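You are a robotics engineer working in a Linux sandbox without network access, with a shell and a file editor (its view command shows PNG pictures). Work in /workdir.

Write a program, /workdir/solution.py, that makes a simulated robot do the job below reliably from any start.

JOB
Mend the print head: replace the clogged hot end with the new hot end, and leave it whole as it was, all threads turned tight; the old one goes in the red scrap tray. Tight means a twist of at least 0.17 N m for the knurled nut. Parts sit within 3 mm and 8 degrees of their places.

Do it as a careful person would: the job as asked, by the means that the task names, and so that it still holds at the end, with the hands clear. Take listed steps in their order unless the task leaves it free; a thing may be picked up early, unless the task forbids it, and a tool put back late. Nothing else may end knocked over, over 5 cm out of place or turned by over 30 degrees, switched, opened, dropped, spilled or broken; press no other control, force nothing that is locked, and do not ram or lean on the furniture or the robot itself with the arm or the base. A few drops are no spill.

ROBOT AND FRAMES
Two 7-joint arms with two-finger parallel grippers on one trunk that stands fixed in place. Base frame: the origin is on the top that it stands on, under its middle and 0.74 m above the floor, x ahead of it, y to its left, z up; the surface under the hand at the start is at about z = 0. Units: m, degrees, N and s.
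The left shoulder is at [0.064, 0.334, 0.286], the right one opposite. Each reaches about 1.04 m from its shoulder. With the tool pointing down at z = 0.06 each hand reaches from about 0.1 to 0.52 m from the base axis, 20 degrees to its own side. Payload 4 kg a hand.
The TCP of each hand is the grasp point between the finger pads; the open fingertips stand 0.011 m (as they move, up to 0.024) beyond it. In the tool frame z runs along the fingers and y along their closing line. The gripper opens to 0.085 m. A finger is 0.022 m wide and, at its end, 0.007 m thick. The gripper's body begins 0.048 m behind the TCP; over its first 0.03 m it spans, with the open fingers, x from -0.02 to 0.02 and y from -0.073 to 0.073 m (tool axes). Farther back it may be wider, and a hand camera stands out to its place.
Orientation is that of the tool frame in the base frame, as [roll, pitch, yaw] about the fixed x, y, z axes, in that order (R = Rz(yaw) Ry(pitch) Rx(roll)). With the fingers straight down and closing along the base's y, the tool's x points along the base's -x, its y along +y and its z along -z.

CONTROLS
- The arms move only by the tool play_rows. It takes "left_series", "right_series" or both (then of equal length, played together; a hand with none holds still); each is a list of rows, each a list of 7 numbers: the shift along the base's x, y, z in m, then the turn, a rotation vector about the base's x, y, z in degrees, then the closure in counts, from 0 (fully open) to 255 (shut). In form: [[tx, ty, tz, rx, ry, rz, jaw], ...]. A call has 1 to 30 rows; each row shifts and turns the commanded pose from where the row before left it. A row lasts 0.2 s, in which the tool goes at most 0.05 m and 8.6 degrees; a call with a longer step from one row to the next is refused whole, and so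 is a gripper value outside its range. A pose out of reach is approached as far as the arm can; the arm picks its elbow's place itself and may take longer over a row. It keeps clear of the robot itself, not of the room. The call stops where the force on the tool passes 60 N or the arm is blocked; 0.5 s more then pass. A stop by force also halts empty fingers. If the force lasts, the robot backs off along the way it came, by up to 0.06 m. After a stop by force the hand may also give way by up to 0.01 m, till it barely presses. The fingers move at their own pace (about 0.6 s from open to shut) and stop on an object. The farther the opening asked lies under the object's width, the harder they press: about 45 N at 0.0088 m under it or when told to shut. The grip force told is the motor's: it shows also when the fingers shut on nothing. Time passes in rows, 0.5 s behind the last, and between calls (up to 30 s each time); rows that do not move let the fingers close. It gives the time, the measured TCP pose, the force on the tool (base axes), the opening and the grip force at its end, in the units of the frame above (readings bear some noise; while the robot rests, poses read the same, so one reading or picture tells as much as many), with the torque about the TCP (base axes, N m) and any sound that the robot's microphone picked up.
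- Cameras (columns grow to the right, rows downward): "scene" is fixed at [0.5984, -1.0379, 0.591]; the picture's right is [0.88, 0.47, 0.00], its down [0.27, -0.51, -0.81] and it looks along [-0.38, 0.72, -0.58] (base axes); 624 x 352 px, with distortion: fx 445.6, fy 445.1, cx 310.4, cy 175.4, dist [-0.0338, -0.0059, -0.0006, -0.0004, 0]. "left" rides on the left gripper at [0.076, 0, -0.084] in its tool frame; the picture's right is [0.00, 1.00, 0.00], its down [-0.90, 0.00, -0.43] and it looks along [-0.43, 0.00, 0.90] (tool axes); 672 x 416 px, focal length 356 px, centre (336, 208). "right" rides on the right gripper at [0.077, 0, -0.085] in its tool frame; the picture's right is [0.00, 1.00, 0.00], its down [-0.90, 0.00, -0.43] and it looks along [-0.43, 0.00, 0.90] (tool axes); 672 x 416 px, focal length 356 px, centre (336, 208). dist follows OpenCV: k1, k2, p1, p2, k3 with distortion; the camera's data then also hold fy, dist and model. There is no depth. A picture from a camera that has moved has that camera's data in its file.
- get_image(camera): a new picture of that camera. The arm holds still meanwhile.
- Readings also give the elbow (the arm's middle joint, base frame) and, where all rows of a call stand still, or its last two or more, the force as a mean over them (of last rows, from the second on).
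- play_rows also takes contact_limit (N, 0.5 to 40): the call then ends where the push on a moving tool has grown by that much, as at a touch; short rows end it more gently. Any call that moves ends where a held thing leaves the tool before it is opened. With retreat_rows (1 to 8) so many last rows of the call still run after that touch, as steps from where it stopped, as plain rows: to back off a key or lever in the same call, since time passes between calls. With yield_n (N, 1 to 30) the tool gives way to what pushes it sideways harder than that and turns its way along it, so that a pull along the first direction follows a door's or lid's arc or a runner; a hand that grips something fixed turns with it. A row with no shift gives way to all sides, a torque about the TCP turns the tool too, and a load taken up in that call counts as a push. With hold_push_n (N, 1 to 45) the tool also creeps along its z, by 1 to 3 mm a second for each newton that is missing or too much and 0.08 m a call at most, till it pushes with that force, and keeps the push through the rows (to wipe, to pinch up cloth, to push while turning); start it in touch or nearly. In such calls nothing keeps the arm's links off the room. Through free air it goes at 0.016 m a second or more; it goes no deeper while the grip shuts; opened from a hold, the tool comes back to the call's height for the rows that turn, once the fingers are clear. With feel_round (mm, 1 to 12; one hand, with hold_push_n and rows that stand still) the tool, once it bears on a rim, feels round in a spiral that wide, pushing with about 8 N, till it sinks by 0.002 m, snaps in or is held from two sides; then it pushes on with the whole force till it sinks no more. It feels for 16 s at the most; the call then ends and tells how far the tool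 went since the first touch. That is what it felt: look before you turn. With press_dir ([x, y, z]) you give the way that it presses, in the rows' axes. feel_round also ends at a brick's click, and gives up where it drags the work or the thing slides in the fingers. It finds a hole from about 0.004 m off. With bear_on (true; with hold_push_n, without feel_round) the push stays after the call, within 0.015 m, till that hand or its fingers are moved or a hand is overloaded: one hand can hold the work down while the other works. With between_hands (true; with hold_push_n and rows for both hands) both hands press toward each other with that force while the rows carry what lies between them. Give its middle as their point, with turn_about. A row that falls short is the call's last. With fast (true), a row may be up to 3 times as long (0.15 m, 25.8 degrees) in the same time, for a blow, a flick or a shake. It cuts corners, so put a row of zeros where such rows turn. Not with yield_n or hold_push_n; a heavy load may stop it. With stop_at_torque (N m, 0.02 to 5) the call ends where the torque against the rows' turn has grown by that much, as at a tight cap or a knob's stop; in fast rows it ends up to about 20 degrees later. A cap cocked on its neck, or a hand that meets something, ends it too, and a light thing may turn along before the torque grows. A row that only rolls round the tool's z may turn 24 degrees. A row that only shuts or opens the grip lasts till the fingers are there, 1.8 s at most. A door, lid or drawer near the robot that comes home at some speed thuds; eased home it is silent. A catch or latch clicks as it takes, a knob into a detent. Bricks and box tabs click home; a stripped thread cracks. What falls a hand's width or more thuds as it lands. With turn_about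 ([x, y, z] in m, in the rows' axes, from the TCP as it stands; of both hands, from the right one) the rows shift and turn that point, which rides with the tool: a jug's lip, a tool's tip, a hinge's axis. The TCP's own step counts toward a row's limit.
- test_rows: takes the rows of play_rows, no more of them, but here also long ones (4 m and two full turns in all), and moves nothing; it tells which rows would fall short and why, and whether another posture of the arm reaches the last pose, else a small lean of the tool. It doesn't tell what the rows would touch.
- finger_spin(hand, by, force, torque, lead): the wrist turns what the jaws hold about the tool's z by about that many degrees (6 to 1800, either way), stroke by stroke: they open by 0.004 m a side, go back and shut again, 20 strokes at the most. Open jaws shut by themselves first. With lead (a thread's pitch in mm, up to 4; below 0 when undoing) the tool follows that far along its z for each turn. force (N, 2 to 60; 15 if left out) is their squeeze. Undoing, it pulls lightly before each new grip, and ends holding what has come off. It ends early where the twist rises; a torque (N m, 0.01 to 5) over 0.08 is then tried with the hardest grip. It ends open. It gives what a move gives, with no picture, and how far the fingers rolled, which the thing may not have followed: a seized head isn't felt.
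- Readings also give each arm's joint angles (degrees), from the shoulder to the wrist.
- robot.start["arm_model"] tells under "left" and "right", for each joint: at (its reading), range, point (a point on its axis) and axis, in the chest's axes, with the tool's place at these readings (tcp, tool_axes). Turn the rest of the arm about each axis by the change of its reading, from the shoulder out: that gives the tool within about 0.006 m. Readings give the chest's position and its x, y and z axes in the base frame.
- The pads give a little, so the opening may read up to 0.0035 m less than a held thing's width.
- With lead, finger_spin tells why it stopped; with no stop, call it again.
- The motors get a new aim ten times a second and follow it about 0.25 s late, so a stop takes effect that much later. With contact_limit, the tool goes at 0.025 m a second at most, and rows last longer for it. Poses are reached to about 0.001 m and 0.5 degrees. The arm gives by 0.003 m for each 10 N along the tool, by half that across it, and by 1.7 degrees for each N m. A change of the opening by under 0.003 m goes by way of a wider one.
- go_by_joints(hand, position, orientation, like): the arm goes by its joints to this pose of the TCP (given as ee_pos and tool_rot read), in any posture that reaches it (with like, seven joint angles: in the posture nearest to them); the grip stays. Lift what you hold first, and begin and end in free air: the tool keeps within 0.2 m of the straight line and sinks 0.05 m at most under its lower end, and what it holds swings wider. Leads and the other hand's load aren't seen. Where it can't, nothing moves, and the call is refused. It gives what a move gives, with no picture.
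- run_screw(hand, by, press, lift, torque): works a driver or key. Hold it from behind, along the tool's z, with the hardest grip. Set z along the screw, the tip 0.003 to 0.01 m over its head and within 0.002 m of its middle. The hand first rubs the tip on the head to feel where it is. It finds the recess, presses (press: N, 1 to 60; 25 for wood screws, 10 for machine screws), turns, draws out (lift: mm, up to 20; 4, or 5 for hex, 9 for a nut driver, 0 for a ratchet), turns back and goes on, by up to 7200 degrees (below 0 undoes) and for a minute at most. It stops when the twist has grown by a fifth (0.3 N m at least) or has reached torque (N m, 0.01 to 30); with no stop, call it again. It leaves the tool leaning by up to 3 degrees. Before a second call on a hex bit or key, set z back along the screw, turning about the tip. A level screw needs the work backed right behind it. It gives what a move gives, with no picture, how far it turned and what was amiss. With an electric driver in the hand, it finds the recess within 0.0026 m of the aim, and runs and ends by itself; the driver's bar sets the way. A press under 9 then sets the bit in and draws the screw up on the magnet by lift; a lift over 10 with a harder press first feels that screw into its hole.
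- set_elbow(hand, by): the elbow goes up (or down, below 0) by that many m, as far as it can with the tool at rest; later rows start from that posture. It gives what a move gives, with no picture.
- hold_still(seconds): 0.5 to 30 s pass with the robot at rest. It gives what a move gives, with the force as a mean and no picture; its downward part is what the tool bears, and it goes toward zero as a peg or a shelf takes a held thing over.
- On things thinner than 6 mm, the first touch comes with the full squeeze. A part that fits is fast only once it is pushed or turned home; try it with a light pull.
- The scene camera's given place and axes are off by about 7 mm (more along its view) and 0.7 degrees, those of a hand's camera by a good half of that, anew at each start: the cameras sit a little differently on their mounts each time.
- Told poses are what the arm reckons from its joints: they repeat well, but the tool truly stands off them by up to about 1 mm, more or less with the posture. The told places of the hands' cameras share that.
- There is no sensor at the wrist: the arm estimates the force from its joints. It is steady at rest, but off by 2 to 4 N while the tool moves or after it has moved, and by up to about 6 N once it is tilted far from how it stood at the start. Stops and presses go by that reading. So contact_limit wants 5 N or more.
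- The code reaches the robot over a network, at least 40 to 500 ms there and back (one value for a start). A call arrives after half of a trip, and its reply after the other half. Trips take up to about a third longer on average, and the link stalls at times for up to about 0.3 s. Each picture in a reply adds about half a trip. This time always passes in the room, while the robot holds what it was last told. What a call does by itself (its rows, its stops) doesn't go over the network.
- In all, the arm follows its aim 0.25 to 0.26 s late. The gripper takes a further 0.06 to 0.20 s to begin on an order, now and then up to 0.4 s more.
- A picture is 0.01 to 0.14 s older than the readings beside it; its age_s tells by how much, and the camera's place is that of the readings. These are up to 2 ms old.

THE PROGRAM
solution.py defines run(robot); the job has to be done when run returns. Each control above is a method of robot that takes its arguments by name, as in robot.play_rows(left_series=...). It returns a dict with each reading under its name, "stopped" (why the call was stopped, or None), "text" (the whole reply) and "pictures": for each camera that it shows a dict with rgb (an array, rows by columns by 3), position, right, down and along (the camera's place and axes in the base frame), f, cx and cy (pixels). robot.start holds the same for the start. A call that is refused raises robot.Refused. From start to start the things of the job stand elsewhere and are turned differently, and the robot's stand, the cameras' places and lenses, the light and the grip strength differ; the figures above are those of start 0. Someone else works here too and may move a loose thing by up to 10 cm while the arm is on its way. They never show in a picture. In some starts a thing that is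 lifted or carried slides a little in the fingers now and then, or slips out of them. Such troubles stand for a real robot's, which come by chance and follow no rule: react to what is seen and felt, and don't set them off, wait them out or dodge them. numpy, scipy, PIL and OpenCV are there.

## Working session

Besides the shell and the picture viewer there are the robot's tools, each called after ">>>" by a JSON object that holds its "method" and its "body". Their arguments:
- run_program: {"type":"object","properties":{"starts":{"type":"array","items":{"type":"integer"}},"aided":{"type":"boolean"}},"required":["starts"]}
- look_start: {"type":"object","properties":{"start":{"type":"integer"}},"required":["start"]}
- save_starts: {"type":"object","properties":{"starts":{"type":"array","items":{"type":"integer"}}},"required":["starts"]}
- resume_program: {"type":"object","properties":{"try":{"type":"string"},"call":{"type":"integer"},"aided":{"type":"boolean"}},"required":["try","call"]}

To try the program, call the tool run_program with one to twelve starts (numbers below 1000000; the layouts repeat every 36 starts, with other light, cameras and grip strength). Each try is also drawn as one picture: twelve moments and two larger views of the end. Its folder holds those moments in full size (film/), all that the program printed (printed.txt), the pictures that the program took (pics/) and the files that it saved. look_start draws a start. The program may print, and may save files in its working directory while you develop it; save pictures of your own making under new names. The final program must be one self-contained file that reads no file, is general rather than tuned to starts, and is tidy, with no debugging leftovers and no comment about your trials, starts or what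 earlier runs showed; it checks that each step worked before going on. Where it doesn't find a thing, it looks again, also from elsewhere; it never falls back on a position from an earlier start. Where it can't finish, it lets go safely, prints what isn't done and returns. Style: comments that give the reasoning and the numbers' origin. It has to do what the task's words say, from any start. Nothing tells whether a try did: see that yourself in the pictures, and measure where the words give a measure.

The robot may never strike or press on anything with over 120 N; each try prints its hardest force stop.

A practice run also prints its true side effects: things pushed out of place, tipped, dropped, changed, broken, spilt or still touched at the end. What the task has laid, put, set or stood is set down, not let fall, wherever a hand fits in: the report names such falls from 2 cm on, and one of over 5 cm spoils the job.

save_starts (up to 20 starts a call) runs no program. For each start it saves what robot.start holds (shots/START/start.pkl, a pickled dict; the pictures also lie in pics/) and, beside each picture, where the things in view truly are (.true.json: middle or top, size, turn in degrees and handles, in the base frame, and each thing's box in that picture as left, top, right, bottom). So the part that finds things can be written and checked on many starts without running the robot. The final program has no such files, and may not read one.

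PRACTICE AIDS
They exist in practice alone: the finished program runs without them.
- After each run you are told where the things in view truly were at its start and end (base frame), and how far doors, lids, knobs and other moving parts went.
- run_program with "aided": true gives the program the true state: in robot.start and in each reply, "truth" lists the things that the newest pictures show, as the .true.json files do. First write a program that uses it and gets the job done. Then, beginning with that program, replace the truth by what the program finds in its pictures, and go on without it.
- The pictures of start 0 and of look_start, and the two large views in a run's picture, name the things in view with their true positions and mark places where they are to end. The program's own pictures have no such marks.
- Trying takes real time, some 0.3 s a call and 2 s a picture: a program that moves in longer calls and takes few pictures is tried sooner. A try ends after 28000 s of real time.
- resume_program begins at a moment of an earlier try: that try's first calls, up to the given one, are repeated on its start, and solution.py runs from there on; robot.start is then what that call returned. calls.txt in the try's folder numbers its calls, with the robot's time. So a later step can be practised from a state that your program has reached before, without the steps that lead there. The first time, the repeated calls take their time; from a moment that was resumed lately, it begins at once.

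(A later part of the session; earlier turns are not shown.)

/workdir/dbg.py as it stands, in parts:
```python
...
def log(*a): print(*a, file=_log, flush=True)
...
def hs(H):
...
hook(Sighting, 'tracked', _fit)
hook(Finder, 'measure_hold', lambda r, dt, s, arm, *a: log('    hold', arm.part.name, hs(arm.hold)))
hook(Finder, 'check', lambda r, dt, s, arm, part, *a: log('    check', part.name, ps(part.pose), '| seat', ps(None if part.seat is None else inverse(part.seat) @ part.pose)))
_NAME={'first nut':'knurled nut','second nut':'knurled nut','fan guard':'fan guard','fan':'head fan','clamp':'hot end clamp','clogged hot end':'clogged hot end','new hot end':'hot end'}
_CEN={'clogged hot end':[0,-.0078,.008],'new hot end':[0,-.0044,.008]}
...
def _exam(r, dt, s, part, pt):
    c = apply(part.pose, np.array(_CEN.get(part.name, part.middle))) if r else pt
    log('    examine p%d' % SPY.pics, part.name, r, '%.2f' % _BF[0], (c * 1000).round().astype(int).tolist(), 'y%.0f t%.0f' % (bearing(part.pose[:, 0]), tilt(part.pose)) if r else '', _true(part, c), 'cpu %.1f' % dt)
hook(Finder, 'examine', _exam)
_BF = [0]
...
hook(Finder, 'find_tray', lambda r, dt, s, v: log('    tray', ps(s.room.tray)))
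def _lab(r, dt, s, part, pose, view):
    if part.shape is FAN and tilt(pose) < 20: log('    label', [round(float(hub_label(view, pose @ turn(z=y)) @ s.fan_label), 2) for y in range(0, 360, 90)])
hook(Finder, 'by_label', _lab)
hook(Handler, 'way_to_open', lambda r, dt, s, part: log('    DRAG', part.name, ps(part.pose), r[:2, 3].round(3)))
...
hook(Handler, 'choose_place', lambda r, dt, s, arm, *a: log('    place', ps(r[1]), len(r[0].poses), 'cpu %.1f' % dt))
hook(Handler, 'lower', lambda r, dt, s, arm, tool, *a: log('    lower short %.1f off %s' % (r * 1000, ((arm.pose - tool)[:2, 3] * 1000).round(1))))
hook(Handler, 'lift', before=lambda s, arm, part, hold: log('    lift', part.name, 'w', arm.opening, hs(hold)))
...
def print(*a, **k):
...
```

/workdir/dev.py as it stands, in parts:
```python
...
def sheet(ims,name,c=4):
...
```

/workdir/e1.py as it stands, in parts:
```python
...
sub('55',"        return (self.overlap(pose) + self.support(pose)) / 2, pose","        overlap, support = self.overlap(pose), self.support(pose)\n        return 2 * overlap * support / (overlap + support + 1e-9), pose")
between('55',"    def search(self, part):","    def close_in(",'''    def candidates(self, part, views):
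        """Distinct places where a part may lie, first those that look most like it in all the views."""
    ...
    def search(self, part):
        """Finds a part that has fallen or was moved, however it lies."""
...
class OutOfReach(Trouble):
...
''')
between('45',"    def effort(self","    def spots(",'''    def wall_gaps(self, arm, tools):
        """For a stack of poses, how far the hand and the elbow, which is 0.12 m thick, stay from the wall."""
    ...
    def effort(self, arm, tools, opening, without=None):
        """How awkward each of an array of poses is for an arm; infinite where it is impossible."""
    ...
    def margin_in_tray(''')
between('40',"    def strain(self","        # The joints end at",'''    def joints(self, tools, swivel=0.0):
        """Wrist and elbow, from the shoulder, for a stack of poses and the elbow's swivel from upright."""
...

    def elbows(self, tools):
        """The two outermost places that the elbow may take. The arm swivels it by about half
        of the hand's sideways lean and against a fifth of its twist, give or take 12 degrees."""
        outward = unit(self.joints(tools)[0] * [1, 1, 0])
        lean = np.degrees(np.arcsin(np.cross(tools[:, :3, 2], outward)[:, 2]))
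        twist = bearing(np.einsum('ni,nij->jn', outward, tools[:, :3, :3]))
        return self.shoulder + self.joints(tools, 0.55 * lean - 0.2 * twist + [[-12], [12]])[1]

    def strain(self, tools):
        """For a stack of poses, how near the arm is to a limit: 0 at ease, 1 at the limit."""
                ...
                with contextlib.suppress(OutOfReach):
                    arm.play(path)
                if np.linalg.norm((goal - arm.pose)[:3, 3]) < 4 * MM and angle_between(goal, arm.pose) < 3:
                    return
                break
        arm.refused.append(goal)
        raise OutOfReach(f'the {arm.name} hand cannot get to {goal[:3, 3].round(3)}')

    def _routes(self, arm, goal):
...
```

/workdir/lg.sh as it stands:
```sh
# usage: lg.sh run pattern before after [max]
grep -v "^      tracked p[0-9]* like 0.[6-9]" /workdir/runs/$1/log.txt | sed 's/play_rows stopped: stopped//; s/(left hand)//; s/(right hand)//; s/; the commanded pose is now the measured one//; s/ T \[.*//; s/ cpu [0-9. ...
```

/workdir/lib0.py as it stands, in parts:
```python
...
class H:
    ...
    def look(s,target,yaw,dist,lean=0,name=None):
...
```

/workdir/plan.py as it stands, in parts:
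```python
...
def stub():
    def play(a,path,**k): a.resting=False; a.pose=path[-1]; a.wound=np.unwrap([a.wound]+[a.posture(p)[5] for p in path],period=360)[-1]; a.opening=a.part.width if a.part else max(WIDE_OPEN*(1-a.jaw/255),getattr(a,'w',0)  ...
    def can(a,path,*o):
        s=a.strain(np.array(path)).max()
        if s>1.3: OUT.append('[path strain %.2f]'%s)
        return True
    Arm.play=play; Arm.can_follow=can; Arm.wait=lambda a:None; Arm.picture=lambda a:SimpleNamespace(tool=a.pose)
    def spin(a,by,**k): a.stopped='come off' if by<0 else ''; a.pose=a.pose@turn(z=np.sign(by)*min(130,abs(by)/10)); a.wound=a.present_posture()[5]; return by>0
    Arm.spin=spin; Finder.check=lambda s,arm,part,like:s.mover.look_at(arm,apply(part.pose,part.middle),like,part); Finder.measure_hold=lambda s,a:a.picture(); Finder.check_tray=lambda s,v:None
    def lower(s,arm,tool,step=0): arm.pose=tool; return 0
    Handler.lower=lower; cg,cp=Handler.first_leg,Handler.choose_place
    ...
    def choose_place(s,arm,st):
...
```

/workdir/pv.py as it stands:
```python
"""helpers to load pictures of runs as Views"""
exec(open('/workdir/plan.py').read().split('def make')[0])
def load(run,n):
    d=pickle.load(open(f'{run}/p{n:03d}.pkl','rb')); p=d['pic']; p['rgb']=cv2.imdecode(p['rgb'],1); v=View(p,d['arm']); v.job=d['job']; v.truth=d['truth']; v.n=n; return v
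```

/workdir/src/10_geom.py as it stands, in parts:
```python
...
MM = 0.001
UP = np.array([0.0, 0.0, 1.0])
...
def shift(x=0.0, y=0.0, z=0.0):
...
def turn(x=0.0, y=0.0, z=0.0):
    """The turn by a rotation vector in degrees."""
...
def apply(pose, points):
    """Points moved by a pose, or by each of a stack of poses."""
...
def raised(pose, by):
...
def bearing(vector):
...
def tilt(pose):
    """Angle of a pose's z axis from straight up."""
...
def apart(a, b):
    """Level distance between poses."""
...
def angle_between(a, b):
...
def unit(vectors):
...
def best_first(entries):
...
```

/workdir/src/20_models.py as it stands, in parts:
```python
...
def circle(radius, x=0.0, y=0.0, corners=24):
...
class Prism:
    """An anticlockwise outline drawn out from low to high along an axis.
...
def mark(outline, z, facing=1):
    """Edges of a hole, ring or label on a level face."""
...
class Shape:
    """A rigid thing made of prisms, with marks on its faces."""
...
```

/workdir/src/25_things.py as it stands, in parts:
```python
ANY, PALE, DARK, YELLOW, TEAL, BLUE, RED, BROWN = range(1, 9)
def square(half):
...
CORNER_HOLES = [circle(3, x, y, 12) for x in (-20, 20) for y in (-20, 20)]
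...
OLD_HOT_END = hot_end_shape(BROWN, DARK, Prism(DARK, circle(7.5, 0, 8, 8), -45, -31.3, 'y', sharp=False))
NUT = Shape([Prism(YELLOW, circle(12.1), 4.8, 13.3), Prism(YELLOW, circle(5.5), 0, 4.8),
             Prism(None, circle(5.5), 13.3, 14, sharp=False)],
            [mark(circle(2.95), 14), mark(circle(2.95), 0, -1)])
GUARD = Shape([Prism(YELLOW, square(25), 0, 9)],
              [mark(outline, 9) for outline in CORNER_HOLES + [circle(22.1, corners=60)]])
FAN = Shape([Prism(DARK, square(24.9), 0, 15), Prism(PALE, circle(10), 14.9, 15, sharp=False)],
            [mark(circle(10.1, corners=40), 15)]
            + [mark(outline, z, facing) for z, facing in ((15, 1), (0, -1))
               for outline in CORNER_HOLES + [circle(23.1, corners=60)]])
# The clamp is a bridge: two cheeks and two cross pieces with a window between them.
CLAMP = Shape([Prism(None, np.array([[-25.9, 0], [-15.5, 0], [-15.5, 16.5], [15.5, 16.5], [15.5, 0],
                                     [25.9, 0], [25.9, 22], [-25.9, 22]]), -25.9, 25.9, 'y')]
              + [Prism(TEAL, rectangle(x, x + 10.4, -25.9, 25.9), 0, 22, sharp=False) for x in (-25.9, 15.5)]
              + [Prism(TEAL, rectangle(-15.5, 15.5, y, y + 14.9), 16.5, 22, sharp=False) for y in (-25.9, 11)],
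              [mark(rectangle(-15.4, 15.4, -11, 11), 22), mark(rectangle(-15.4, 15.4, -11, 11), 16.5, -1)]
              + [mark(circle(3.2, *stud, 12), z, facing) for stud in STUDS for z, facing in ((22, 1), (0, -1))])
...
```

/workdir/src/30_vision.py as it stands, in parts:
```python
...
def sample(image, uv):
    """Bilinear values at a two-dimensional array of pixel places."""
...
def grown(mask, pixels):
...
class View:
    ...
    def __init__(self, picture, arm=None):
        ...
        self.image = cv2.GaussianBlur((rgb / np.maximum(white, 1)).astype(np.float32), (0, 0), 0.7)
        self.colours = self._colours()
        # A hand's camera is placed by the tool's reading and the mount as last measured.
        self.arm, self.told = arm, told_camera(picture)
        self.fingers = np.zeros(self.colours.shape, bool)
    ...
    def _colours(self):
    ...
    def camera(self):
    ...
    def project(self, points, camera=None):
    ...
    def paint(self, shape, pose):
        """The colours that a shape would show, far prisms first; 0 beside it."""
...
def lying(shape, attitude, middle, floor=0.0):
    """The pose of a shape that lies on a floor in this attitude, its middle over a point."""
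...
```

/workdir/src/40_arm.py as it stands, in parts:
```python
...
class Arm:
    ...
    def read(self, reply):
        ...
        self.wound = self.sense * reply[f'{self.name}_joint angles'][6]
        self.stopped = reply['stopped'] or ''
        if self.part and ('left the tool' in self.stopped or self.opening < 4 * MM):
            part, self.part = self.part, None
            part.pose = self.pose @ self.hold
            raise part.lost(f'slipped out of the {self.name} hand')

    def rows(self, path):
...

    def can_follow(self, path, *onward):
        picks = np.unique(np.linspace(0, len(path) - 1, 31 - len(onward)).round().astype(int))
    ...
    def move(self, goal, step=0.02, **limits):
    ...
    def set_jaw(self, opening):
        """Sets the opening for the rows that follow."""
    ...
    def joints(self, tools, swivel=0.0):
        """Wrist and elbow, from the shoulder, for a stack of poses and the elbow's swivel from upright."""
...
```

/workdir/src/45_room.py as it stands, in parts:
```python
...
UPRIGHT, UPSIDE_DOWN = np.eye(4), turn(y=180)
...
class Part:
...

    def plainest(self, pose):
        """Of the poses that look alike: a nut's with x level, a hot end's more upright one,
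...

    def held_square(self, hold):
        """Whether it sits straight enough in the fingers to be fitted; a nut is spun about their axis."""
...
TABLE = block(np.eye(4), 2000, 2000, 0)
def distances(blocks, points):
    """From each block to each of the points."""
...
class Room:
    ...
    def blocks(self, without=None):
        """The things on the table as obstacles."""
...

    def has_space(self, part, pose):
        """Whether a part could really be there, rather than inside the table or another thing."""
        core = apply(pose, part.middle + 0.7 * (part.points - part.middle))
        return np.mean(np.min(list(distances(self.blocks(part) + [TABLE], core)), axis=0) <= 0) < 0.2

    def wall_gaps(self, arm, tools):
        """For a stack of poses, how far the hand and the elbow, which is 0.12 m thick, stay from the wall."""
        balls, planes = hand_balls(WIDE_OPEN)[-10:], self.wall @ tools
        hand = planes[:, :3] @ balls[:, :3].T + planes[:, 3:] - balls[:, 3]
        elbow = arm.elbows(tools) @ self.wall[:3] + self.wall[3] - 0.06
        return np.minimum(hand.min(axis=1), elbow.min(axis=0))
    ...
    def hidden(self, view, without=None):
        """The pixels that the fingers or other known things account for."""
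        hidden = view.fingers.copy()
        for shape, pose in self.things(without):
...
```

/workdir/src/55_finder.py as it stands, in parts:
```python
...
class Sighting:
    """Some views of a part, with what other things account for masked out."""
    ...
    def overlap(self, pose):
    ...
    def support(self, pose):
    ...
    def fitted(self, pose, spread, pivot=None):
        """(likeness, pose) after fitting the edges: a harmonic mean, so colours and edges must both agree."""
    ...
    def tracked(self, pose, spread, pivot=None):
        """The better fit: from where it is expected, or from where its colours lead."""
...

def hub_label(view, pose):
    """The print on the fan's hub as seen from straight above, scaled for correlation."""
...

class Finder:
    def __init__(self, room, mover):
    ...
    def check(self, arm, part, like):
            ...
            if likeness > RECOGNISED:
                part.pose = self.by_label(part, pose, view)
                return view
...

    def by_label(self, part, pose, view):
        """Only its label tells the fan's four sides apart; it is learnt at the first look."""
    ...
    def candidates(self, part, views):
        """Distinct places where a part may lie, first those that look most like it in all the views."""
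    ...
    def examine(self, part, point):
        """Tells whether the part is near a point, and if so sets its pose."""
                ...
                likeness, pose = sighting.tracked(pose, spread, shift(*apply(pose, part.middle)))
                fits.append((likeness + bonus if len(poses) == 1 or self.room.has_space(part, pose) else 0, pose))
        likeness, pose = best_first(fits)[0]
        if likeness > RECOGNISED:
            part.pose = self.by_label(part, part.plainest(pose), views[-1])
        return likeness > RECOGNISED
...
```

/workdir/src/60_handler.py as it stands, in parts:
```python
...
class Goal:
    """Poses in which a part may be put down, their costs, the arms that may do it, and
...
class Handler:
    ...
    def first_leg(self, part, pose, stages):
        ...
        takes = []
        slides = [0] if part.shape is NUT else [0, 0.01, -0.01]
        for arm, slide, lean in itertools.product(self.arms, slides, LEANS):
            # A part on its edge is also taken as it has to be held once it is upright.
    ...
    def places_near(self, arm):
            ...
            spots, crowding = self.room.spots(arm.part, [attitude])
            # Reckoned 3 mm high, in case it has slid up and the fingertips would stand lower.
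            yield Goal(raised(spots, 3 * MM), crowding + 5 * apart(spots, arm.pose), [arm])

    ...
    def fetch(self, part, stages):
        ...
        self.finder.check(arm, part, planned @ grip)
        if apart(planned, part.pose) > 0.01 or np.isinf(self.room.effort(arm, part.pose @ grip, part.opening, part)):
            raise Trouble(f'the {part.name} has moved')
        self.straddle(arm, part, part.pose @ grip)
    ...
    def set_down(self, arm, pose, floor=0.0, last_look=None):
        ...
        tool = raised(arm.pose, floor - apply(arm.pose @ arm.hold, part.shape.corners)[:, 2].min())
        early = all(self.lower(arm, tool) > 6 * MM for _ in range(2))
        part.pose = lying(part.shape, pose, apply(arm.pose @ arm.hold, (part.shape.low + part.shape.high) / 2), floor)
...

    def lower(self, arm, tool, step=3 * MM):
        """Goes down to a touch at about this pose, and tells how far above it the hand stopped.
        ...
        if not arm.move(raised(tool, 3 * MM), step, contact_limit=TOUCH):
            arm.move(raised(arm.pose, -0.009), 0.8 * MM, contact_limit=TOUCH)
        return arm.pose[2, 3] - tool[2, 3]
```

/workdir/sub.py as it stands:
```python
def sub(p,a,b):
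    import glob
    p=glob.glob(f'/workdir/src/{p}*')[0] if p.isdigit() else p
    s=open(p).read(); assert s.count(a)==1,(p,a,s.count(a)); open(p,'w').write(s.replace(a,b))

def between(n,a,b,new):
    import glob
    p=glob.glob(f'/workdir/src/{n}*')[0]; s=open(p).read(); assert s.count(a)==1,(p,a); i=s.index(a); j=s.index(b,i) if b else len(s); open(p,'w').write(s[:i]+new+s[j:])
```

```bash
cd /workdir && grep -c "leant on" runs/025*/log.txt | tr '\n' ' '; for s in 0 1 12; do ./lg.sh 025_start$s "cannot get to" 3 0 2 | cut -c1-300; done; grep -m3 -B3 "cannot get to" runs/025_start31/log.txt | cut -c1-250|head -8; grep -m2 "leant on" runs/025_start14/log.txt | cut -c1-250
```

```text
runs/025_start0/log.txt:8 runs/025_start1/log.txt:1 runs/025_start10/log.txt:0 runs/025_start12/log.txt:0 runs/025_start14/log.txt:2 runs/025_start17/log.txt:0 runs/025_start22/log.txt:0 runs/025_start3/log.txt:0 runs/025_start31/log.txt:0 runs/025_start4/log.txt:0 runs/025_start5/log.txt:0 runs/025_start7/log.txt:0 #260 t1054 play_rows the left upper arm leant on something, up to 60 N; hardest press of base, trunk or arm so far: 57 N; stops so far: 1; stopped in row 11 : the arm was blocked (upper arm on something outside
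#262 t1056 play_rows the left upper arm leant on something, up to 62 N; hardest press of base, trunk or arm so far: 61 N; stops so far: 2; stopped in row 4 : the arm was blocked (upper arm on something outside)
#264 t1058 play_rows the left upper arm leant on something, up to 39 N; hardest press of base, trunk or arm so far: 61 N; stops so far: 3; stopped in row 3 : the arm was blocked [0.1739, -0.003, 0.1389] w 0.084
PRINT Trouble: the left hand cannot get to [ 0.239 -0.222  0.34 ].
#266 t1060 play_rows the left upper arm leant on something, up to 67 N; hardest press of base, trunk or arm so far: 65 N; stops so far: 4; stopped in row 4 : the arm was blocked (upper arm on something outside)
PRINT Trouble: the left hand cannot get to [ 0.217 -0.06   0.34 ].
DROP fan guard [262.1, -279.2, 74.6] y-45.0 t0.2
PRINT Trouble: the fan guard slipped out of the left hand.
#177 t657 play_rows stopped in row 3 : the held thing left the tool [0.2616, -0.2783, 0.1228] w 0.0 F [0.4, 0.2, 2.3]
PRINT Trouble: the left hand cannot get to [ 0.239 -0.222  0.34 ].
--
#1057 t2135 hold_still hardest press of base, trunk or arm so far: 68 N; stops so far: 1 [0.1244, -0.6944, 0.3389] w 0.0608 F [-1.3, -0.2, 0.5]
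PRINT Trouble: the second nut slipped out of the left hand.
#1059 t2136 play_rows hardest press of base, trunk or arm so far: 68 N; stops so far: 1; stopped in row 1 : the held thing left the tool [0.1907, -0.1174, 0.0495] w 0.0 F [-0.2, -1.6, 3.1]
PRINT Trouble: the left hand cannot get to [ 0.202 -0.107  0.34 ].
#824 t1822 test_rows left hand would fall short: (row 6: the arm would meet the robot's body; short by 0.028 m and 2.0 degrees; another posture of the arm reaches the last pose)
#825 t1822 test_rows left hand would fall short: (row 4: the arm would meet the robot's body; short by 0.009 m and 1.0 degrees; another posture of the arm reaches the last pose)
#826 t1822 test_rows left hand would fall short: (row 4: the arm would meet the robot's body; short by 0.009 m and 1.0 degrees; another posture of the arm reaches the last pose)
PRINT Trouble: the left hand cannot get to [ 0.19  -0.069  0.34 ].
#827 t1822 test_rows left hand would fall short: (row 4: the arm would meet the robot's body; short by 0.009 m and 1.0 degrees; another posture of the arm reaches the last pose)
PRINT Trouble: the left hand cannot get to [ 0.19  -0.069  0.34 ].
    place [63.5, -135.9, 0.0] y-30.0 t0.0 676 cpu 0.0
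DROP clamp [145.1, -151.7, 40.0] y-20.5 t0.1
      OFF after play #317 left [ 4.3 -5.6 14. ] 1.4 deg 7 [73.9, 41.9, -24.4, 100.2, 25.9, 42.8, 7.9] [6.7, -1.8, 22.4]
PRINT Trouble: the left hand cannot get to [ 0.063 -0.136  0.05 ].
    hold clamp [-0.12, 0.03, 24.84] lean 0.1 roll -0.0
    place [81.5, -117.9, 0.0] y-30.0 t0.0 674 cpu 0.0
      OFF after play #321 left [-8.5 -8.4 12.9] 2.1 deg 8 [70.7, 40.4, -25.7, 104.4, 25.6, 38.9, 9.7] [-4.9, -7.3, 43.8]
PRINT Trouble: the left hand cannot get to [ 0.081 -0.118  0.05 ].
      #1001 t1924 play_rows the left upper arm leant on something, up to 65 N; hardest press of base, trunk or arm so far: 64 N; stops so far: 1; stopped in row 14 (left hand): the arm was blocked (upper arm on something outside); the commanded pose 
      #1003 t1926 play_rows the left upper arm leant on something, up to 19 N; hardest press of base, trunk or arm so far: 64 N; stops so far: 1 [0.1249, -0.1782, 0.2016] w 0.0853 F [0.9, -0.4, 2.7] T [0.27, 0.01, -0.34]
```

```bash
cd /workdir && cat > sh2.py <<'E'
"""sh2.py size cols run:n:x:y:z ... crops round a point (mm), with the colour classes beside"""
exec(open('pv.py').read())
ims=[]; S=int(sys.argv[1])
pal=np.array([(0,0,0),(0,0,0),(255,255,255),(40,40,40),(0,220,255),(160,160,0),(255,60,0),(0,0,255),(20,70,140)],np.uint8)
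for a in sys.argv[3:]:
    w=a.split(':'); v=load('runs/'+w[0].replace('_','_start'),int(w[1])); P=np.array(w[2:5],float)*MM; c=v.project(P); r=.06*356/np.linalg.norm(P-v.camera[:3,3])
    M=np.array([[S/2/r,0,S/2-c[0]*S/2/r],[0,S/2/r,S/2-c[1]*S/2/r]]); im=cv2.warpAffine(bgr(v),M,(S,S),flags=cv2.INTER_CUBIC); cv2.putText(im,':'.join(w[:2]),(3,12),0,.4,(255,0,255)); ims.append(im)
    if 'c' in w: ims.append(cv2.warpAffine(pal[v.colours],M,(S,S),flags=cv2.INTER_NEAREST))
sheet(ims,'m1',int(sys.argv[2]))
E
python3 sh2.py 200 6 025_17:35:146:-152:8:c 025_17:34:146:-152:8:c 025_17:115:350:-219:8:c 025_17:114:350:-219:8:c 025_17:95:262:-279:66:c 025_31:29:98:-138:8:c 025_31:28:98:-138:8:c 025_3:52:184:-294:19:c 025_14:160:75:-182:20:c 025_1:102:119:-289:5 025_1:101:119:-289:5 025_3:29:129:-44:5 025_3:28:129:-44:5 025_5:23:264:-274:93 025_12:79:383:-83:12
```

```text
(no output)
```

View /workdir/v/m1.png

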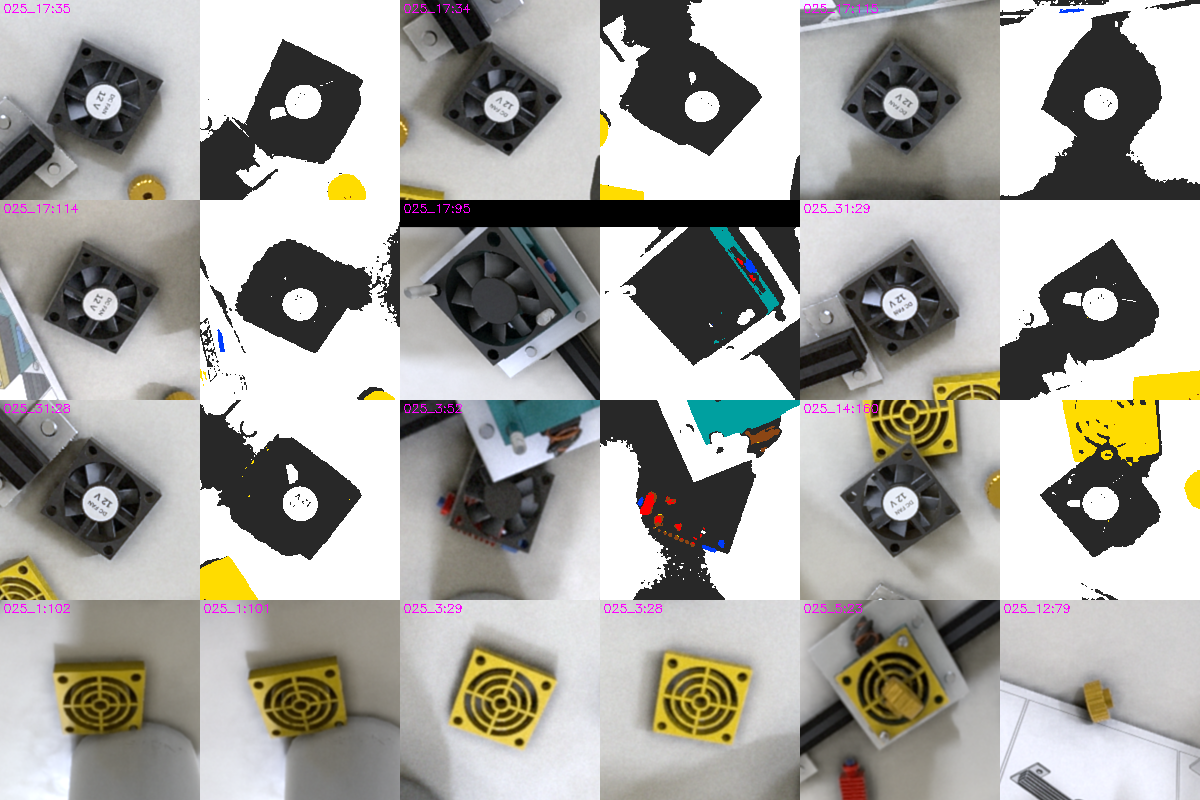

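```bash
cd /workdir && cat > o3.py <<'E'
exec(open('pv.py').read())
import re
rows=[]
for r in sorted(glob.glob('runs/02[135]_*')):
    L=open(r+'/log.txt').read()
    ns=[int(m) for m in re.findall(r'tracked p(\d+) like 0\.[6-9].*\n.*label.*\n    check fan \[[^\]]*, -?0\.0\]',L)][:1]
    for n in ns:
        v=load(r,n); room=v.job.room; p=room.fan; l,T=Sighting(room,p,[v]).tracked(p.pose,[2,2,0,0,0,3]); c=v.paint(FAN,T); val=v.image.max(2)
        ins=(c==DARK)&~grown(c!=DARK,3); ring=grown(c>0,15)&~grown(c>0,3)&~room.hidden(v,p)
        rows.append((r[9:],np.percentile(val[ins],[50,80,95]).round(2).tolist(),np.percentile(val[ring],[2,20,50]).round(2).tolist()))
for x in rows: print(x[0][5:],' '.join('%2d'%(100*y) for y in x[1]),'|',' '.join('%2d'%(100*y) for y in x[2]),end=';  ')
print()
for r,ns,c in (('025_start1',(100,101,102),(119,-289,5)),('025_start3',(27,28,29),(129,-44,5)),('025_start1',(108,109,110),(157,-280,5))):
    vs=[load('runs/'+r,n) for n in ns]; room=vs[0].job.room; s=Sighting(room,room.guard,vs)
    l,T=best_first(s.tracked(lying(GUARD,turn(z=y),np.array(c)*MM),[3,3,0,0,0,5]) for y in range(0,90,15))[0]; print(r,l,s.support(T))
E
python3 o3.py; ./lg.sh 025_start4 "no place" 6 0; sed -i 's/r=.06\*356/r=(.035 if "z" in w else .06)*356/' sh2.py; python3 sh2.py 300 4 025_1:108:157:-280:5:z 025_1:110:157:-280:5:z 025_3:27:129:-44:5:z 025_3:29:129:-44:5:z
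```

```text
38 20 28 37 | 32 49 89;  44 19 26 45 | 43 63 81;  48 21 34 46 | 34 62 84;  50 12 34 53 | 24 54 73;  52 21 30 47 | 56 76 85;  64 20 27 37 | 31 63 87;  69 19 28 44 | 52 72 84;  73 18 24 33 | 47 64 76;  76 19 33 47 | 28 46 88;  77 21 30 44 | 52 67 78;  78 20 28 46 | 54 73 87;  100 19 28 42 | 46 65 80;  104 21 28 46 | 48 66 83;  38 21 30 43 | 51 71 82;  39 19 26 46 | 39 56 81;  44 19 27 42 | 50 71 81;  48 21 30 39 | 34 55 89;  75 17 23 38 | 33 54 79;  77 23 31 49 | 52 72 88;  80 19 28 43 | 51 70 80;  88 20 28 42 | 55 73 82;  0 21 28 47 | 56 75 88;  1 18 25 39 | 45 65 80;  10 22 28 46 | 52 69 85;  12 21 36 50 | 32 57 84;  14 19 28 42 | 31 43 66;  17 20 31 47 | 31 52 69;  31 15 21 31 | 37 53 64;  4 18 25 34 | 31 57 83;  7 19 27 39 | 53 70 79;  
025_start1 0.8553649787820694 0.791599460237923
025_start3 0.8660621188526212 0.8020709029770926
025_start1 0.7429012990236951 0.6426920473776466
STEP 15 screw_on second nut call 685 t 1470
grip second nut left [-63.71   0.66   0.03  -0.    -0.     3.71] to [219.3, -207.9, 81.7] y-45.0 t0.0
check second nut [351.6, -261.2, -0.0] y-60.0 t0.0 | seat [131.2, 55.9, -81.7] y-15.0 t0.0
shut #707 0.022 47.5
lift second nut w 0.022 [0.0, -0.0, 26.73] lean 0.0 roll 0.0
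hold second nut [-0.0, -0.03, 20.34] lean -0.2 roll 0.0
PRINT Trouble: there is no place for the second nut as it is held.
```

View /workdir/v/m1.png

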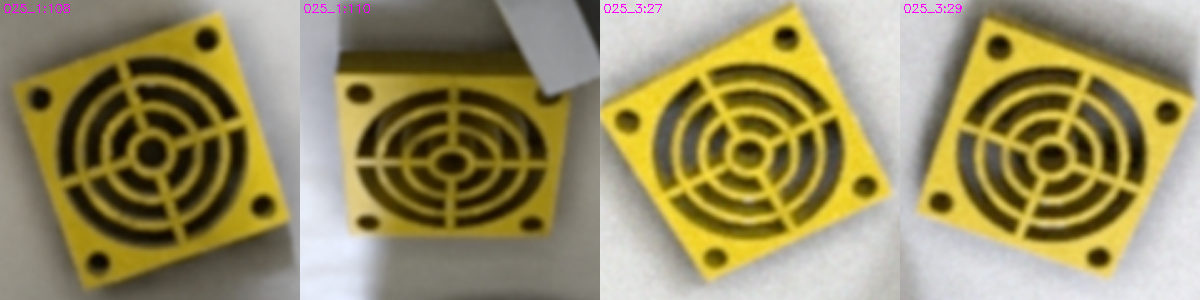

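```bash
cd /workdir && cat > e2.py <<'E'
from sub import sub, between
between('20',"GUARD = Shape(","# The clamp is a bridge",'''GUARD = Shape([Prism(YELLOW, square(25), 0, 9)],
              [mark(outline, z, facing) for z, facing in ((9, 1), (0, -1))
               for outline in CORNER_HOLES + [circle(22.1, corners=60)]])
FAN = Shape([Prism(DARK, square(24.9), 0, 15)] + [Prism(ANY, circle(11), z, z + 0.1, sharp=False) for z in (0, 14.9)],
            [mark(outline, z, facing) for z, facing in ((15, 1), (0, -1))
             for outline in CORNER_HOLES + [circle(23.1, corners=60), circle(10.1, corners=40)]])
''')
sub('30',"        self.colours = self._colours()\n","        self.colours = self._colours()\n        self.dim = (self.colours == DARK) & (self.image.max(axis=2) > 0.33)    # a shadow, or a sheen on black\n")
sub('45','''"""The pixels that the fingers or other known things account for."""
        hidden = view.fingers.copy()''','''"""The pixels that the fingers, shadows or other known things may account for."""
        hidden = view.fingers | view.dim''')
between('45',"    def plainest(","    def held_square(",'''    def flipped(self, pose):
        return pose @ shift(z=self.height) @ UPSIDE_DOWN

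    def plainest(self, pose):
        """Of the poses with the same outline: a nut's with x level, and for the others
        the more upright one that is least turned from how they were last seen."""
        if self.shape is NUT:
            return pose @ turn(z=bearing(pose[2, :2]) + 90)
        if self.shape is not CLAMP:
            pose = min((pose, self.flipped(pose)), key=tilt)
        period = 360 if self.is_hot_end else 180 if self.shape is CLAMP else 90
        return min((pose @ turn(z=yaw) for yaw in range(0, 360, period)),
                   key=lambda twin: angle_between(twin, self.last_seen))

''')
between('45',"    def has_space(","    def wall_gaps(",'''    def has_space(self, part, pose):
        """Whether a part could really be there: over its seat, or not inside the table or another thing."""
        from_seat = apply(pose, part.middle) - apply(part.seat, part.middle)
        if np.hypot(*from_seat[:2]) < part.width / 5 and from_seat[2] > -3 * MM:
            return True
        solids = [(*solid, 0) for *solid, _ in self.blocks(part) + [TABLE]]
        core = apply(pose, part.middle + 0.7 * (part.points - part.middle))
        return np.mean(np.min(list(distances(solids, core)), axis=0) <= 0) < 0.2

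''')
between('55',"def hub_label(","class Finder",'''def fan_face(view, pose, inner, outer):
    """The brightness in a ring on the fan's top, radii in mm, as seen from straight above."""
    x, y = np.meshgrid(*[np.linspace(-outer, outer, 37)] * 2)
    patch = sample(view.image.mean(axis=2), view.project(apply(pose, np.dstack([x, y, 15 + 0 * x]) * MM)))
    return cv2.GaussianBlur(patch, (0, 0), 1)[(np.hypot(x, y) >= inner) & (np.hypot(x, y) <= outer)]


def hub_label(view, pose):
    """The print on the fan's hub, scaled for correlation."""
    hub = fan_face(view, pose, 0, 7.3)
    return unit(hub - hub.mean())


''')
between('55',"    def by_label(","    def candidates(",'''    def by_label(self, part, pose, views):
        """Only the white label on its top tells the fan's faces and sides apart; it is learnt at the first look."""
        if part.shape is not FAN:
            return pose
        if self.fan_label is None:
            self.fan_label = hub_label(views[0], pose)
            return pose
        _, view, face = best_first((unit((view.camera - pose)[:3, 3]) @ face[:3, 2], view, face)
                                   for view in views for face in (pose, part.flipped(pose)))[0]
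        if np.percentile(fan_face(view, face, 0, 8), 80) < 2.4 * np.median(fan_face(view, face, 12, 24)):
            return part.flipped(face)
        return max((face @ turn(z=yaw) for yaw in range(0, 360, 90)),
                   key=lambda turned: hub_label(view, turned) @ self.fan_label)

''')
sub('55',"self.by_label(part, pose, view)","self.by_label(part, pose, [view])")
sub('55',"part.plainest(pose), views[-1])","part.plainest(pose), views)")
sub('55',"likeness + bonus if len(poses) == 1 or self.room.has_space","likeness + bonus if self.room.has_space")
# elbow
sub('40',"        self.stopped = reply['stopped'] or ''\n","        self.elbow = reply[f'{self.name}_elbow'] - self.shoulder\n        self.stopped = reply['stopped'] or ''\n")
sub('40',"            part.pose = self.pose @ self.hold\n","            part.pose = self.pose @ self.hold\n            self.set_jaw(part.opening)\n")
between('40',"    def elbows(","    def strain(",'''    def usual_swivel(self, tools):
        """The arm swivels its elbow by about half of the hand's sideways lean and against a fifth of its twist."""
        outward = unit(self.joints(tools)[0] * [1, 1, 0])
        lean = np.degrees(np.arcsin(np.cross(tools[:, :3, 2], outward)[:, 2]))
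        return 0.55 * lean - 0.2 * bearing(np.einsum('ni,nij->jn', outward, tools[:, :3, :3]))

    def stray_swivel(self):
        """How far the elbow is swivelled beyond that; it adds up with each loop that the hand makes."""
        along = unit(self.joints(self.pose[None])[0][0])
        side = unit(np.cross(UP, along))
        return bearing([self.elbow @ np.cross(along, side), self.elbow @ side]) - self.usual_swivel(self.pose[None])[0]

    def elbows(self, tools):
        """For a stack of poses, the two outermost places that the elbow may take."""
        return self.shoulder + self.joints(tools, self.usual_swivel(tools) + [[-12], [12]])[1]

''')
sub('40',"    def can_follow(",'''    def follow(self, path):
        """Plays a path through free air. An elbow that has strayed would meet the wall or the
        trunk in the end, so it is put back at the first pose where raising it does that."""
        stray, usual = self.stray_swivel(), self.usual_swivel(np.array(path))
        for i in np.flatnonzero((usual * np.sign(stray) > -3) & (abs(stray) > 8))[:1]:
            self.play(path[:i + 1])
            self.raise_elbow(self.joints(path[i][None], usual[i])[1][0, 2] - self.elbow[2])
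            path = path[i:]
        self.play(path)

    def raise_elbow(self, by):
        self.read(self.robot.set_elbow(hand=self.name, by=max(by, 0.01)))

    def can_follow(''')
sub('50',"                    arm.play(path)\n","                    arm.follow(path)\n")
sub('50',"        arm.refused.append(goal)\n","        arm.refused.append(goal)\n        arm.raise_elbow(0.2)    # upright, it is the farthest from everything\n")
# handler
sub('60',"        slides = [0] if part.shape is NUT else [0, 0.01, -0.01]\n","        slides = np.array([0, 1, -1]) * (0.005 if part.shape is NUT else 0.01)\n")
sub('60',"""            # Reckoned 3 mm high, in case it has slid up and the fingertips would stand lower.
            yield Goal(raised(spots, 3 * MM),""","""            # Reckoned 10 mm high, in case it has slid up and the fingertips would stand lower.
            yield Goal(raised(spots, 0.01),""")
sub('60',"""        if apart(planned, part.pose) > 0.01 or np.isinf(self.room.effort(arm, part.pose @ grip, part.opening, part)):
""","""        moved = np.linalg.norm(apply(part.pose, part.points) - apply(planned, part.points), axis=1).max()
        if moved > 0.012 or moved > 0.002 and np.isinf(self.room.effort(arm, part.pose @ grip, part.opening, part)):
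""")
sub('60',"        early = all(self.lower(arm, tool) > 6 * MM for _ in range(2))","        early = all(self.lower(arm, tool, feel=0.022) > 7 * MM for _ in range(2))")
sub('60',"def lower(self, arm, tool, step=3 * MM):","def lower(self, arm, tool, step=3 * MM, feel=0.009):")
sub('60',"arm.move(raised(arm.pose, -0.009), 0.8 * MM","arm.move(raised(arm.pose, -feel), 0.8 * MM")
s=open('dbg.py').read()
s=s.replace("lambda r, dt, s, arm, tool, *a: log('    lower","lambda r, dt, s, arm, tool, *a, **k: log('    lower").replace("log('    hold', arm.part.name, hs(arm.hold))","log('    hold', arm.part.name, hs(arm.hold), 'like %.2f' % _BF[0])")
s=s.replace("def _lab(r, dt, s, part, pose, view):\n","def _lab(r, dt, s, part, pose, views):\n    view = views[0]\n").replace("for y in range(0, 360, 90)])\nhook(Finder, 'by_label'","for y in range(0, 360, 90)], 'ratio %.1f' % (np.percentile(fan_face(view, pose, 0, 8), 80) / np.median(fan_face(view, pose, 12, 24))))\nhook(Arm, 'raise_elbow', lambda r, dt, a, by: log('      elbow after %.0f' % a.stray_swivel(), SPY.last[a.name + '_ee_pos']), lambda a, by: log('      elbow', a.name, 'by %.3f stray %.0f usual %.0f' % (by, a.stray_swivel(), a.usual_swivel(a.pose[None])[0]), a.pose[:3, 3]))\nhook(Finder, 'by_label'")
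open('dbg.py','w').write(s)
s=open('plan.py').read()
s=s.replace("Arm.play=play;","Arm.play=Arm.follow=play; Arm.raise_elbow=lambda a,b:None;").replace("def lower(s,arm,tool,step=0)","def lower(s,arm,tool,step=0,feel=0)")
open('plan.py','w').write(s)
E
python3 e2.py && cat > o4.py <<'E'
"""replays logged examine calls"""
exec(open('pv.py').read())
names={'first nut':0,'second nut':1,'fan guard':2,'fan':3,'clamp':4,'clogged hot end':5,'new hot end':6}
import re
bf=best_first; B=[0]
def best_first(e):
    r=bf(e)
    if r: B[0]=r[0][0]
    return r
for a in sys.argv[1:]:
    w=a.split(':'); r='runs/'+w[0].replace('_','_start'); n=int(w[1])
    m=re.search(r'examine p%d (.*) (True|False) (\S+) (\[[^\]]*\]).*(TRUE.*|unseen) cpu'%n,open(r+'/log.txt').read())
    vs=[load(r,n-i) for i in (2,1,0)]; job=vs[-1].job; p=job.room.parts[names[m[1]]]; pt=np.array(eval(m[4]))*MM
    it=itertools.cycle(vs); job.mover.look_at=lambda *a:next(it); lab=job.finder.by_label; L=[None]
    def by(*a): L[0]=B[0]; return lab(*a)
    job.finder.by_label=by
    t0=time.time(); ok=job.finder.examine(p,pt)
    print(a,m[1],m[3],'->',ok,'%.2f'%(L[0] or B[0]),*([(apply(p.pose,p.middle)*1000).round().tolist(),'y%.0f t%.0f'%(bearing(p.pose[:,0]),tilt(p.pose))] if ok else []),m[5],'%.0fs'%(time.time()-t0),
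      [round(float(np.percentile(fan_face(v,f,0,8),80)/np.median(fan_face(v,f,12,24))),1) for v in vs for f in [min((p.pose,p.flipped(p.pose)),key=tilt)]] if ok and p.shape is FAN else '',flush=True)
E
(python3 o4.py 025_17:35 025_17:115 025_17:95 025_17:137 025_17:121 025_31:29 025_31:23 025_3:52 025_3:58 025_14:160 025_14:111 025_14:136 025_0:128 023_84:46 > /tmp/a.txt &  python3 o4.py 025_5:23 025_12:79 025_12:85 025_3:29 025_0:60 025_0:14 025_31:73 025_31:128 025_14:50 025_22:17 025_22:25 025_12:26 023_84:54 025_1:89; wait; cat /tmp/a.txt)
```

```text
Traceback (most recent call last):
  File "/workdir/e2.py", line 2, in <module>
    between('20',"GUARD = Shape(","# The clamp is a bridge",'''GUARD = Shape([Prism(YELLOW, square(25), 0, 9)],
    ~~~~~~~^^^^^^^^^^^^^^^^^^^^^^^^^^^^^^^^^^^^^^^^^^^^^^^^^^^^^^^^^^^^^^^^^^^^^^^^^^^^^^^^^^^^^^^^^^^^^^^^^^^^
  File "/workdir/sub.py", line 8, in between
    p=glob.glob(f'/workdir/src/{n}*')[0]; s=open(p).read(); assert s.count(a)==1,(p,a); i=s.index(a); j=s.index(b,i) if b else len(s); open(p,'w').write(s[:i]+new+s[j:])
                                                                   ^^^^^^^^^^^^^
AssertionError: ('/workdir/src/20_models.py', 'GUARD = Shape(')
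python3.13: can't open file '/workdir/o4.py': [Errno 2] No such file or directory
python3.13: can't open file '/workdir/o4.py': [Errno 2] No such file or directory
```

```bash
cd /workdir && ls src; grep -ln "^GUARD = " src/*; sed -i "2s/between('20'/between('25'/" e2.py && python3 e2.py; cat > o4.py <<'E'
"""replays logged examine calls"""
exec(open('pv.py').read())
names={'first nut':0,'second nut':1,'fan guard':2,'fan':3,'clamp':4,'clogged hot end':5,'new hot end':6}
import re
bf=best_first; B=[0]
def best_first(e):
    r=bf(e)
    if r: B[0]=r[0][0]
    return r
for a in sys.argv[1:]:
    w=a.split(':'); r='runs/'+w[0].replace('_','_start'); n=int(w[1])
    m=re.search(r'examine p%d (.*) (True|False) (\S+) (\[[^\]]*\]).*(TRUE.*|unseen) cpu'%n,open(r+'/log.txt').read())
    vs=[load(r,n-i) for i in (2,1,0)]; job=vs[-1].job; p=job.room.parts[names[m[1]]]; pt=np.array(eval(m[4]))*MM
    it=itertools.cycle(vs); job.mover.look_at=lambda *a:next(it); lab=job.finder.by_label; L=[None]
    def by(*a): L[0]=B[0]; return lab(*a)
    job.finder.by_label=by
    t0=time.time(); ok=job.finder.examine(p,pt)
    print(a,m[1],m[3],'->',ok,'%.2f'%(L[0] or B[0]),*([(apply(p.pose,p.middle)*1000).round().astype(int).tolist(),'y%.0f t%.0f'%(bearing(p.pose[:,0]),tilt(p.pose))] if ok else []),m[5],'%.0fs'%(time.time()-t0),
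      [round(float(np.percentile(fan_face(v,f,0,8),80)/np.median(fan_face(v,f,12,24))),1) for v in vs for f in [min((p.pose,p.flipped(p.pose)),key=tilt)]] if ok and p.shape is FAN else '',flush=True)
E
(python3 o4.py 025_17:35 025_17:115 025_17:95 025_17:137 025_17:121 025_31:29 025_31:23 025_3:52 025_3:58 025_14:160 025_14:111 025_14:136 025_0:128 023_84:46 > /tmp/a.txt &  python3 o4.py 025_5:23 025_12:79 025_12:85 025_3:29 025_0:60 025_0:14 025_31:73 025_31:128 025_14:50 025_22:17 025_22:25 025_12:26 023_84:54 025_1:89; wait; cat /tmp/a.txt)
```

```text
10_geom.py
20_models.py
25_things.py
30_vision.py
35_survey.py
40_arm.py
45_room.py
50_mover.py
55_finder.py
60_handler.py
70_job.py
src/25_things.py
025_5:23 second nut 0.60 -> False 0.00 TRUE [264, -274, 93] y-121.0 t90 3s 
025_12:79 first nut 0.04 -> True 0.81 [383, -83, 12] y-136 t90 TRUE [383, -83, 12] y45.0 t90 4s 
025_12:85 first nut 0.71 -> False 0.00 TRUE [279, -190, 7] y-136.0 t0 3s 
025_3:29 fan guard 0.91 -> True 0.91 [129, -44, 4] y-1 t0 TRUE [129, -44, 5] y-2.0 t0 4s 
025_0:60 clogged hot end 0.64 -> True 0.71 [351, -260, 8] y3 t1 TRUE [352, -268, 8] y3.0 t0 8s 
025_0:14 first nut 0.91 -> True 0.91 [233, -280, 94] y90 t0 TRUE [233, -279, 94] y-17.0 t0 4s 
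025_31:73 clogged hot end 0.64 -> True 0.70 [360, -252, 11] y-6 t90 TRUE [368, -256, 11] y-42.0 t90 8s 
025_31:128 fan 0.72 -> True 0.87 [226, -244, 66] y-45 t180 TRUE [227, -244, 66] y-45.0 t180 10s [2.1, 1.4, 1.1]
025_14:50 clogged hot end 0.69 -> True 0.74 [256, -274, 50] y-57 t76 TRUE [253, -283, 50] y-45.0 t76 8s 
025_22:17 second nut 0.80 -> True 0.80 [208, -47, 12] y62 t90 TRUE [208, -47, 11] y-120.0 t90 3s 
025_22:25 second nut 0.86 -> True 0.86 [187, -51, 7] y142 t180 TRUE [187, -51, 7] y-127.0 t180 3s 
025_12:26 clamp 0.87 -> True 0.88 [297, -79, 18] y68 t163 TRUE [297, -79, 18] y68.0 t164 6s 
023_84:54 fan 0.57 -> False 0.29 TRUE [353, -352, 8] y-90.0 t0 5s Traceback (most recent call last):
  File "/workdir/o4.py", line 17, in <module>
    t0=time.time(); ok=job.finder.examine(p,pt)
                       ~~~~~~~~~~~~~~~~~~^^^^^^
  File "solution", line 1405, in examine
  File "/workdir/o4.py", line 15, in by
    def by(*a): L[0]=B[0]; return lab(*a)
                                  ~~~^^^^
  File "solution", line 1351, in by_label
  File "solution", line 1352, in <lambda>
ValueError: matmul: Input operand 1 has a mismatch in its core dimension 0, with gufunc signature (n?,k),(k,m?)->(n?,m?) (size 989 is different from 1009)
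Traceback (most recent call last):
  File "/workdir/o4.py", line 17, in <module>
    t0=time.time(); ok=job.finder.examine(p,pt)
                       ~~~~~~~~~~~~~~~~~~^^^^^^
  File "solution", line 1405, in examine
  File "/workdir/o4.py", line 15, in by
    def by(*a): L[0]=B[0]; return lab(*a)
                                  ~~~^^^^
  File "solution", line 1351, in by_label
  File "solution", line 1352, in <lambda>
ValueError: matmul: Input operand 1 has a mismatch in its core dimension 0, with gufunc signature (n?,k),(k,m?)->(n?,m?) (size 989 is different from 1009)
```

```bash
cd /workdir && sed -i 's/^    it=itertools.cycle(vs);/    job.finder.fan_label=np.ones(1009); it=itertools.cycle(vs);/' o4.py && cat > o5.py <<'E'
exec(open('pv.py').read())
pal=np.array([(200,200,200),(255,0,255),(255,255,255),(40,40,40),(0,220,255),(160,160,0),(255,60,0),(0,0,255),(20,70,140),(130,130,130)],np.uint8)
ims=[]
for r,ns,c,y in (('025_start0',(58,59,60),(352,-268,8),3),('025_start4',(38,39,40),(318,-190,8),60)):
    vs=[load('runs/'+r,n) for n in ns]; room=vs[0].job.room; s=Sighting(room,room.old,vs); T=shift(c[0]*MM,c[1]*MM)@turn(z=y)@shift(y=.0078)
    for d in (-8,-4,0,4,8):
        l,P=s.fitted(T@shift(y=d*MM),[1,1,0,0,0,2]); print(r,d,'%.2f ov %.2f sup %.2f'%(l,s.overlap(P),s.support(P)))
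    T=s.fitted(T,[1,1,0,0,0,2])[1]; S=200
    for v in vs[:2]:
        P=np.array(c)*MM; cc=v.project(P); rr=.048*356/np.linalg.norm(P-v.camera[:3,3]); M=np.array([[S/2/rr,0,S/2-cc[0]*S/2/rr],[0,S/2/rr,S/2-cc[1]*S/2/rr]])
        ims+=[cv2.warpAffine(i,M,(S,S),flags=cv2.INTER_NEAREST) for i in (bgr(v),pal[np.where(v.dim,9,v.colours)],pal[v.paint(OLD_HOT_END,T)])]
sheet(ims,'m1',6)
E
python3 o5.py
```

```text
025_start0 -8 0.49 ov 0.43 sup 0.56
025_start0 -4 0.57 ov 0.51 sup 0.64
025_start0 0 0.71 ov 0.68 sup 0.75
025_start0 4 0.59 ov 0.56 sup 0.64
025_start0 8 0.50 ov 0.45 sup 0.57
025_start4 -8 0.42 ov 0.35 sup 0.53
025_start4 -4 0.48 ov 0.41 sup 0.57
025_start4 0 0.71 ov 0.64 sup 0.81
025_start4 4 0.59 ov 0.57 sup 0.62
025_start4 8 0.51 ov 0.47 sup 0.57
```

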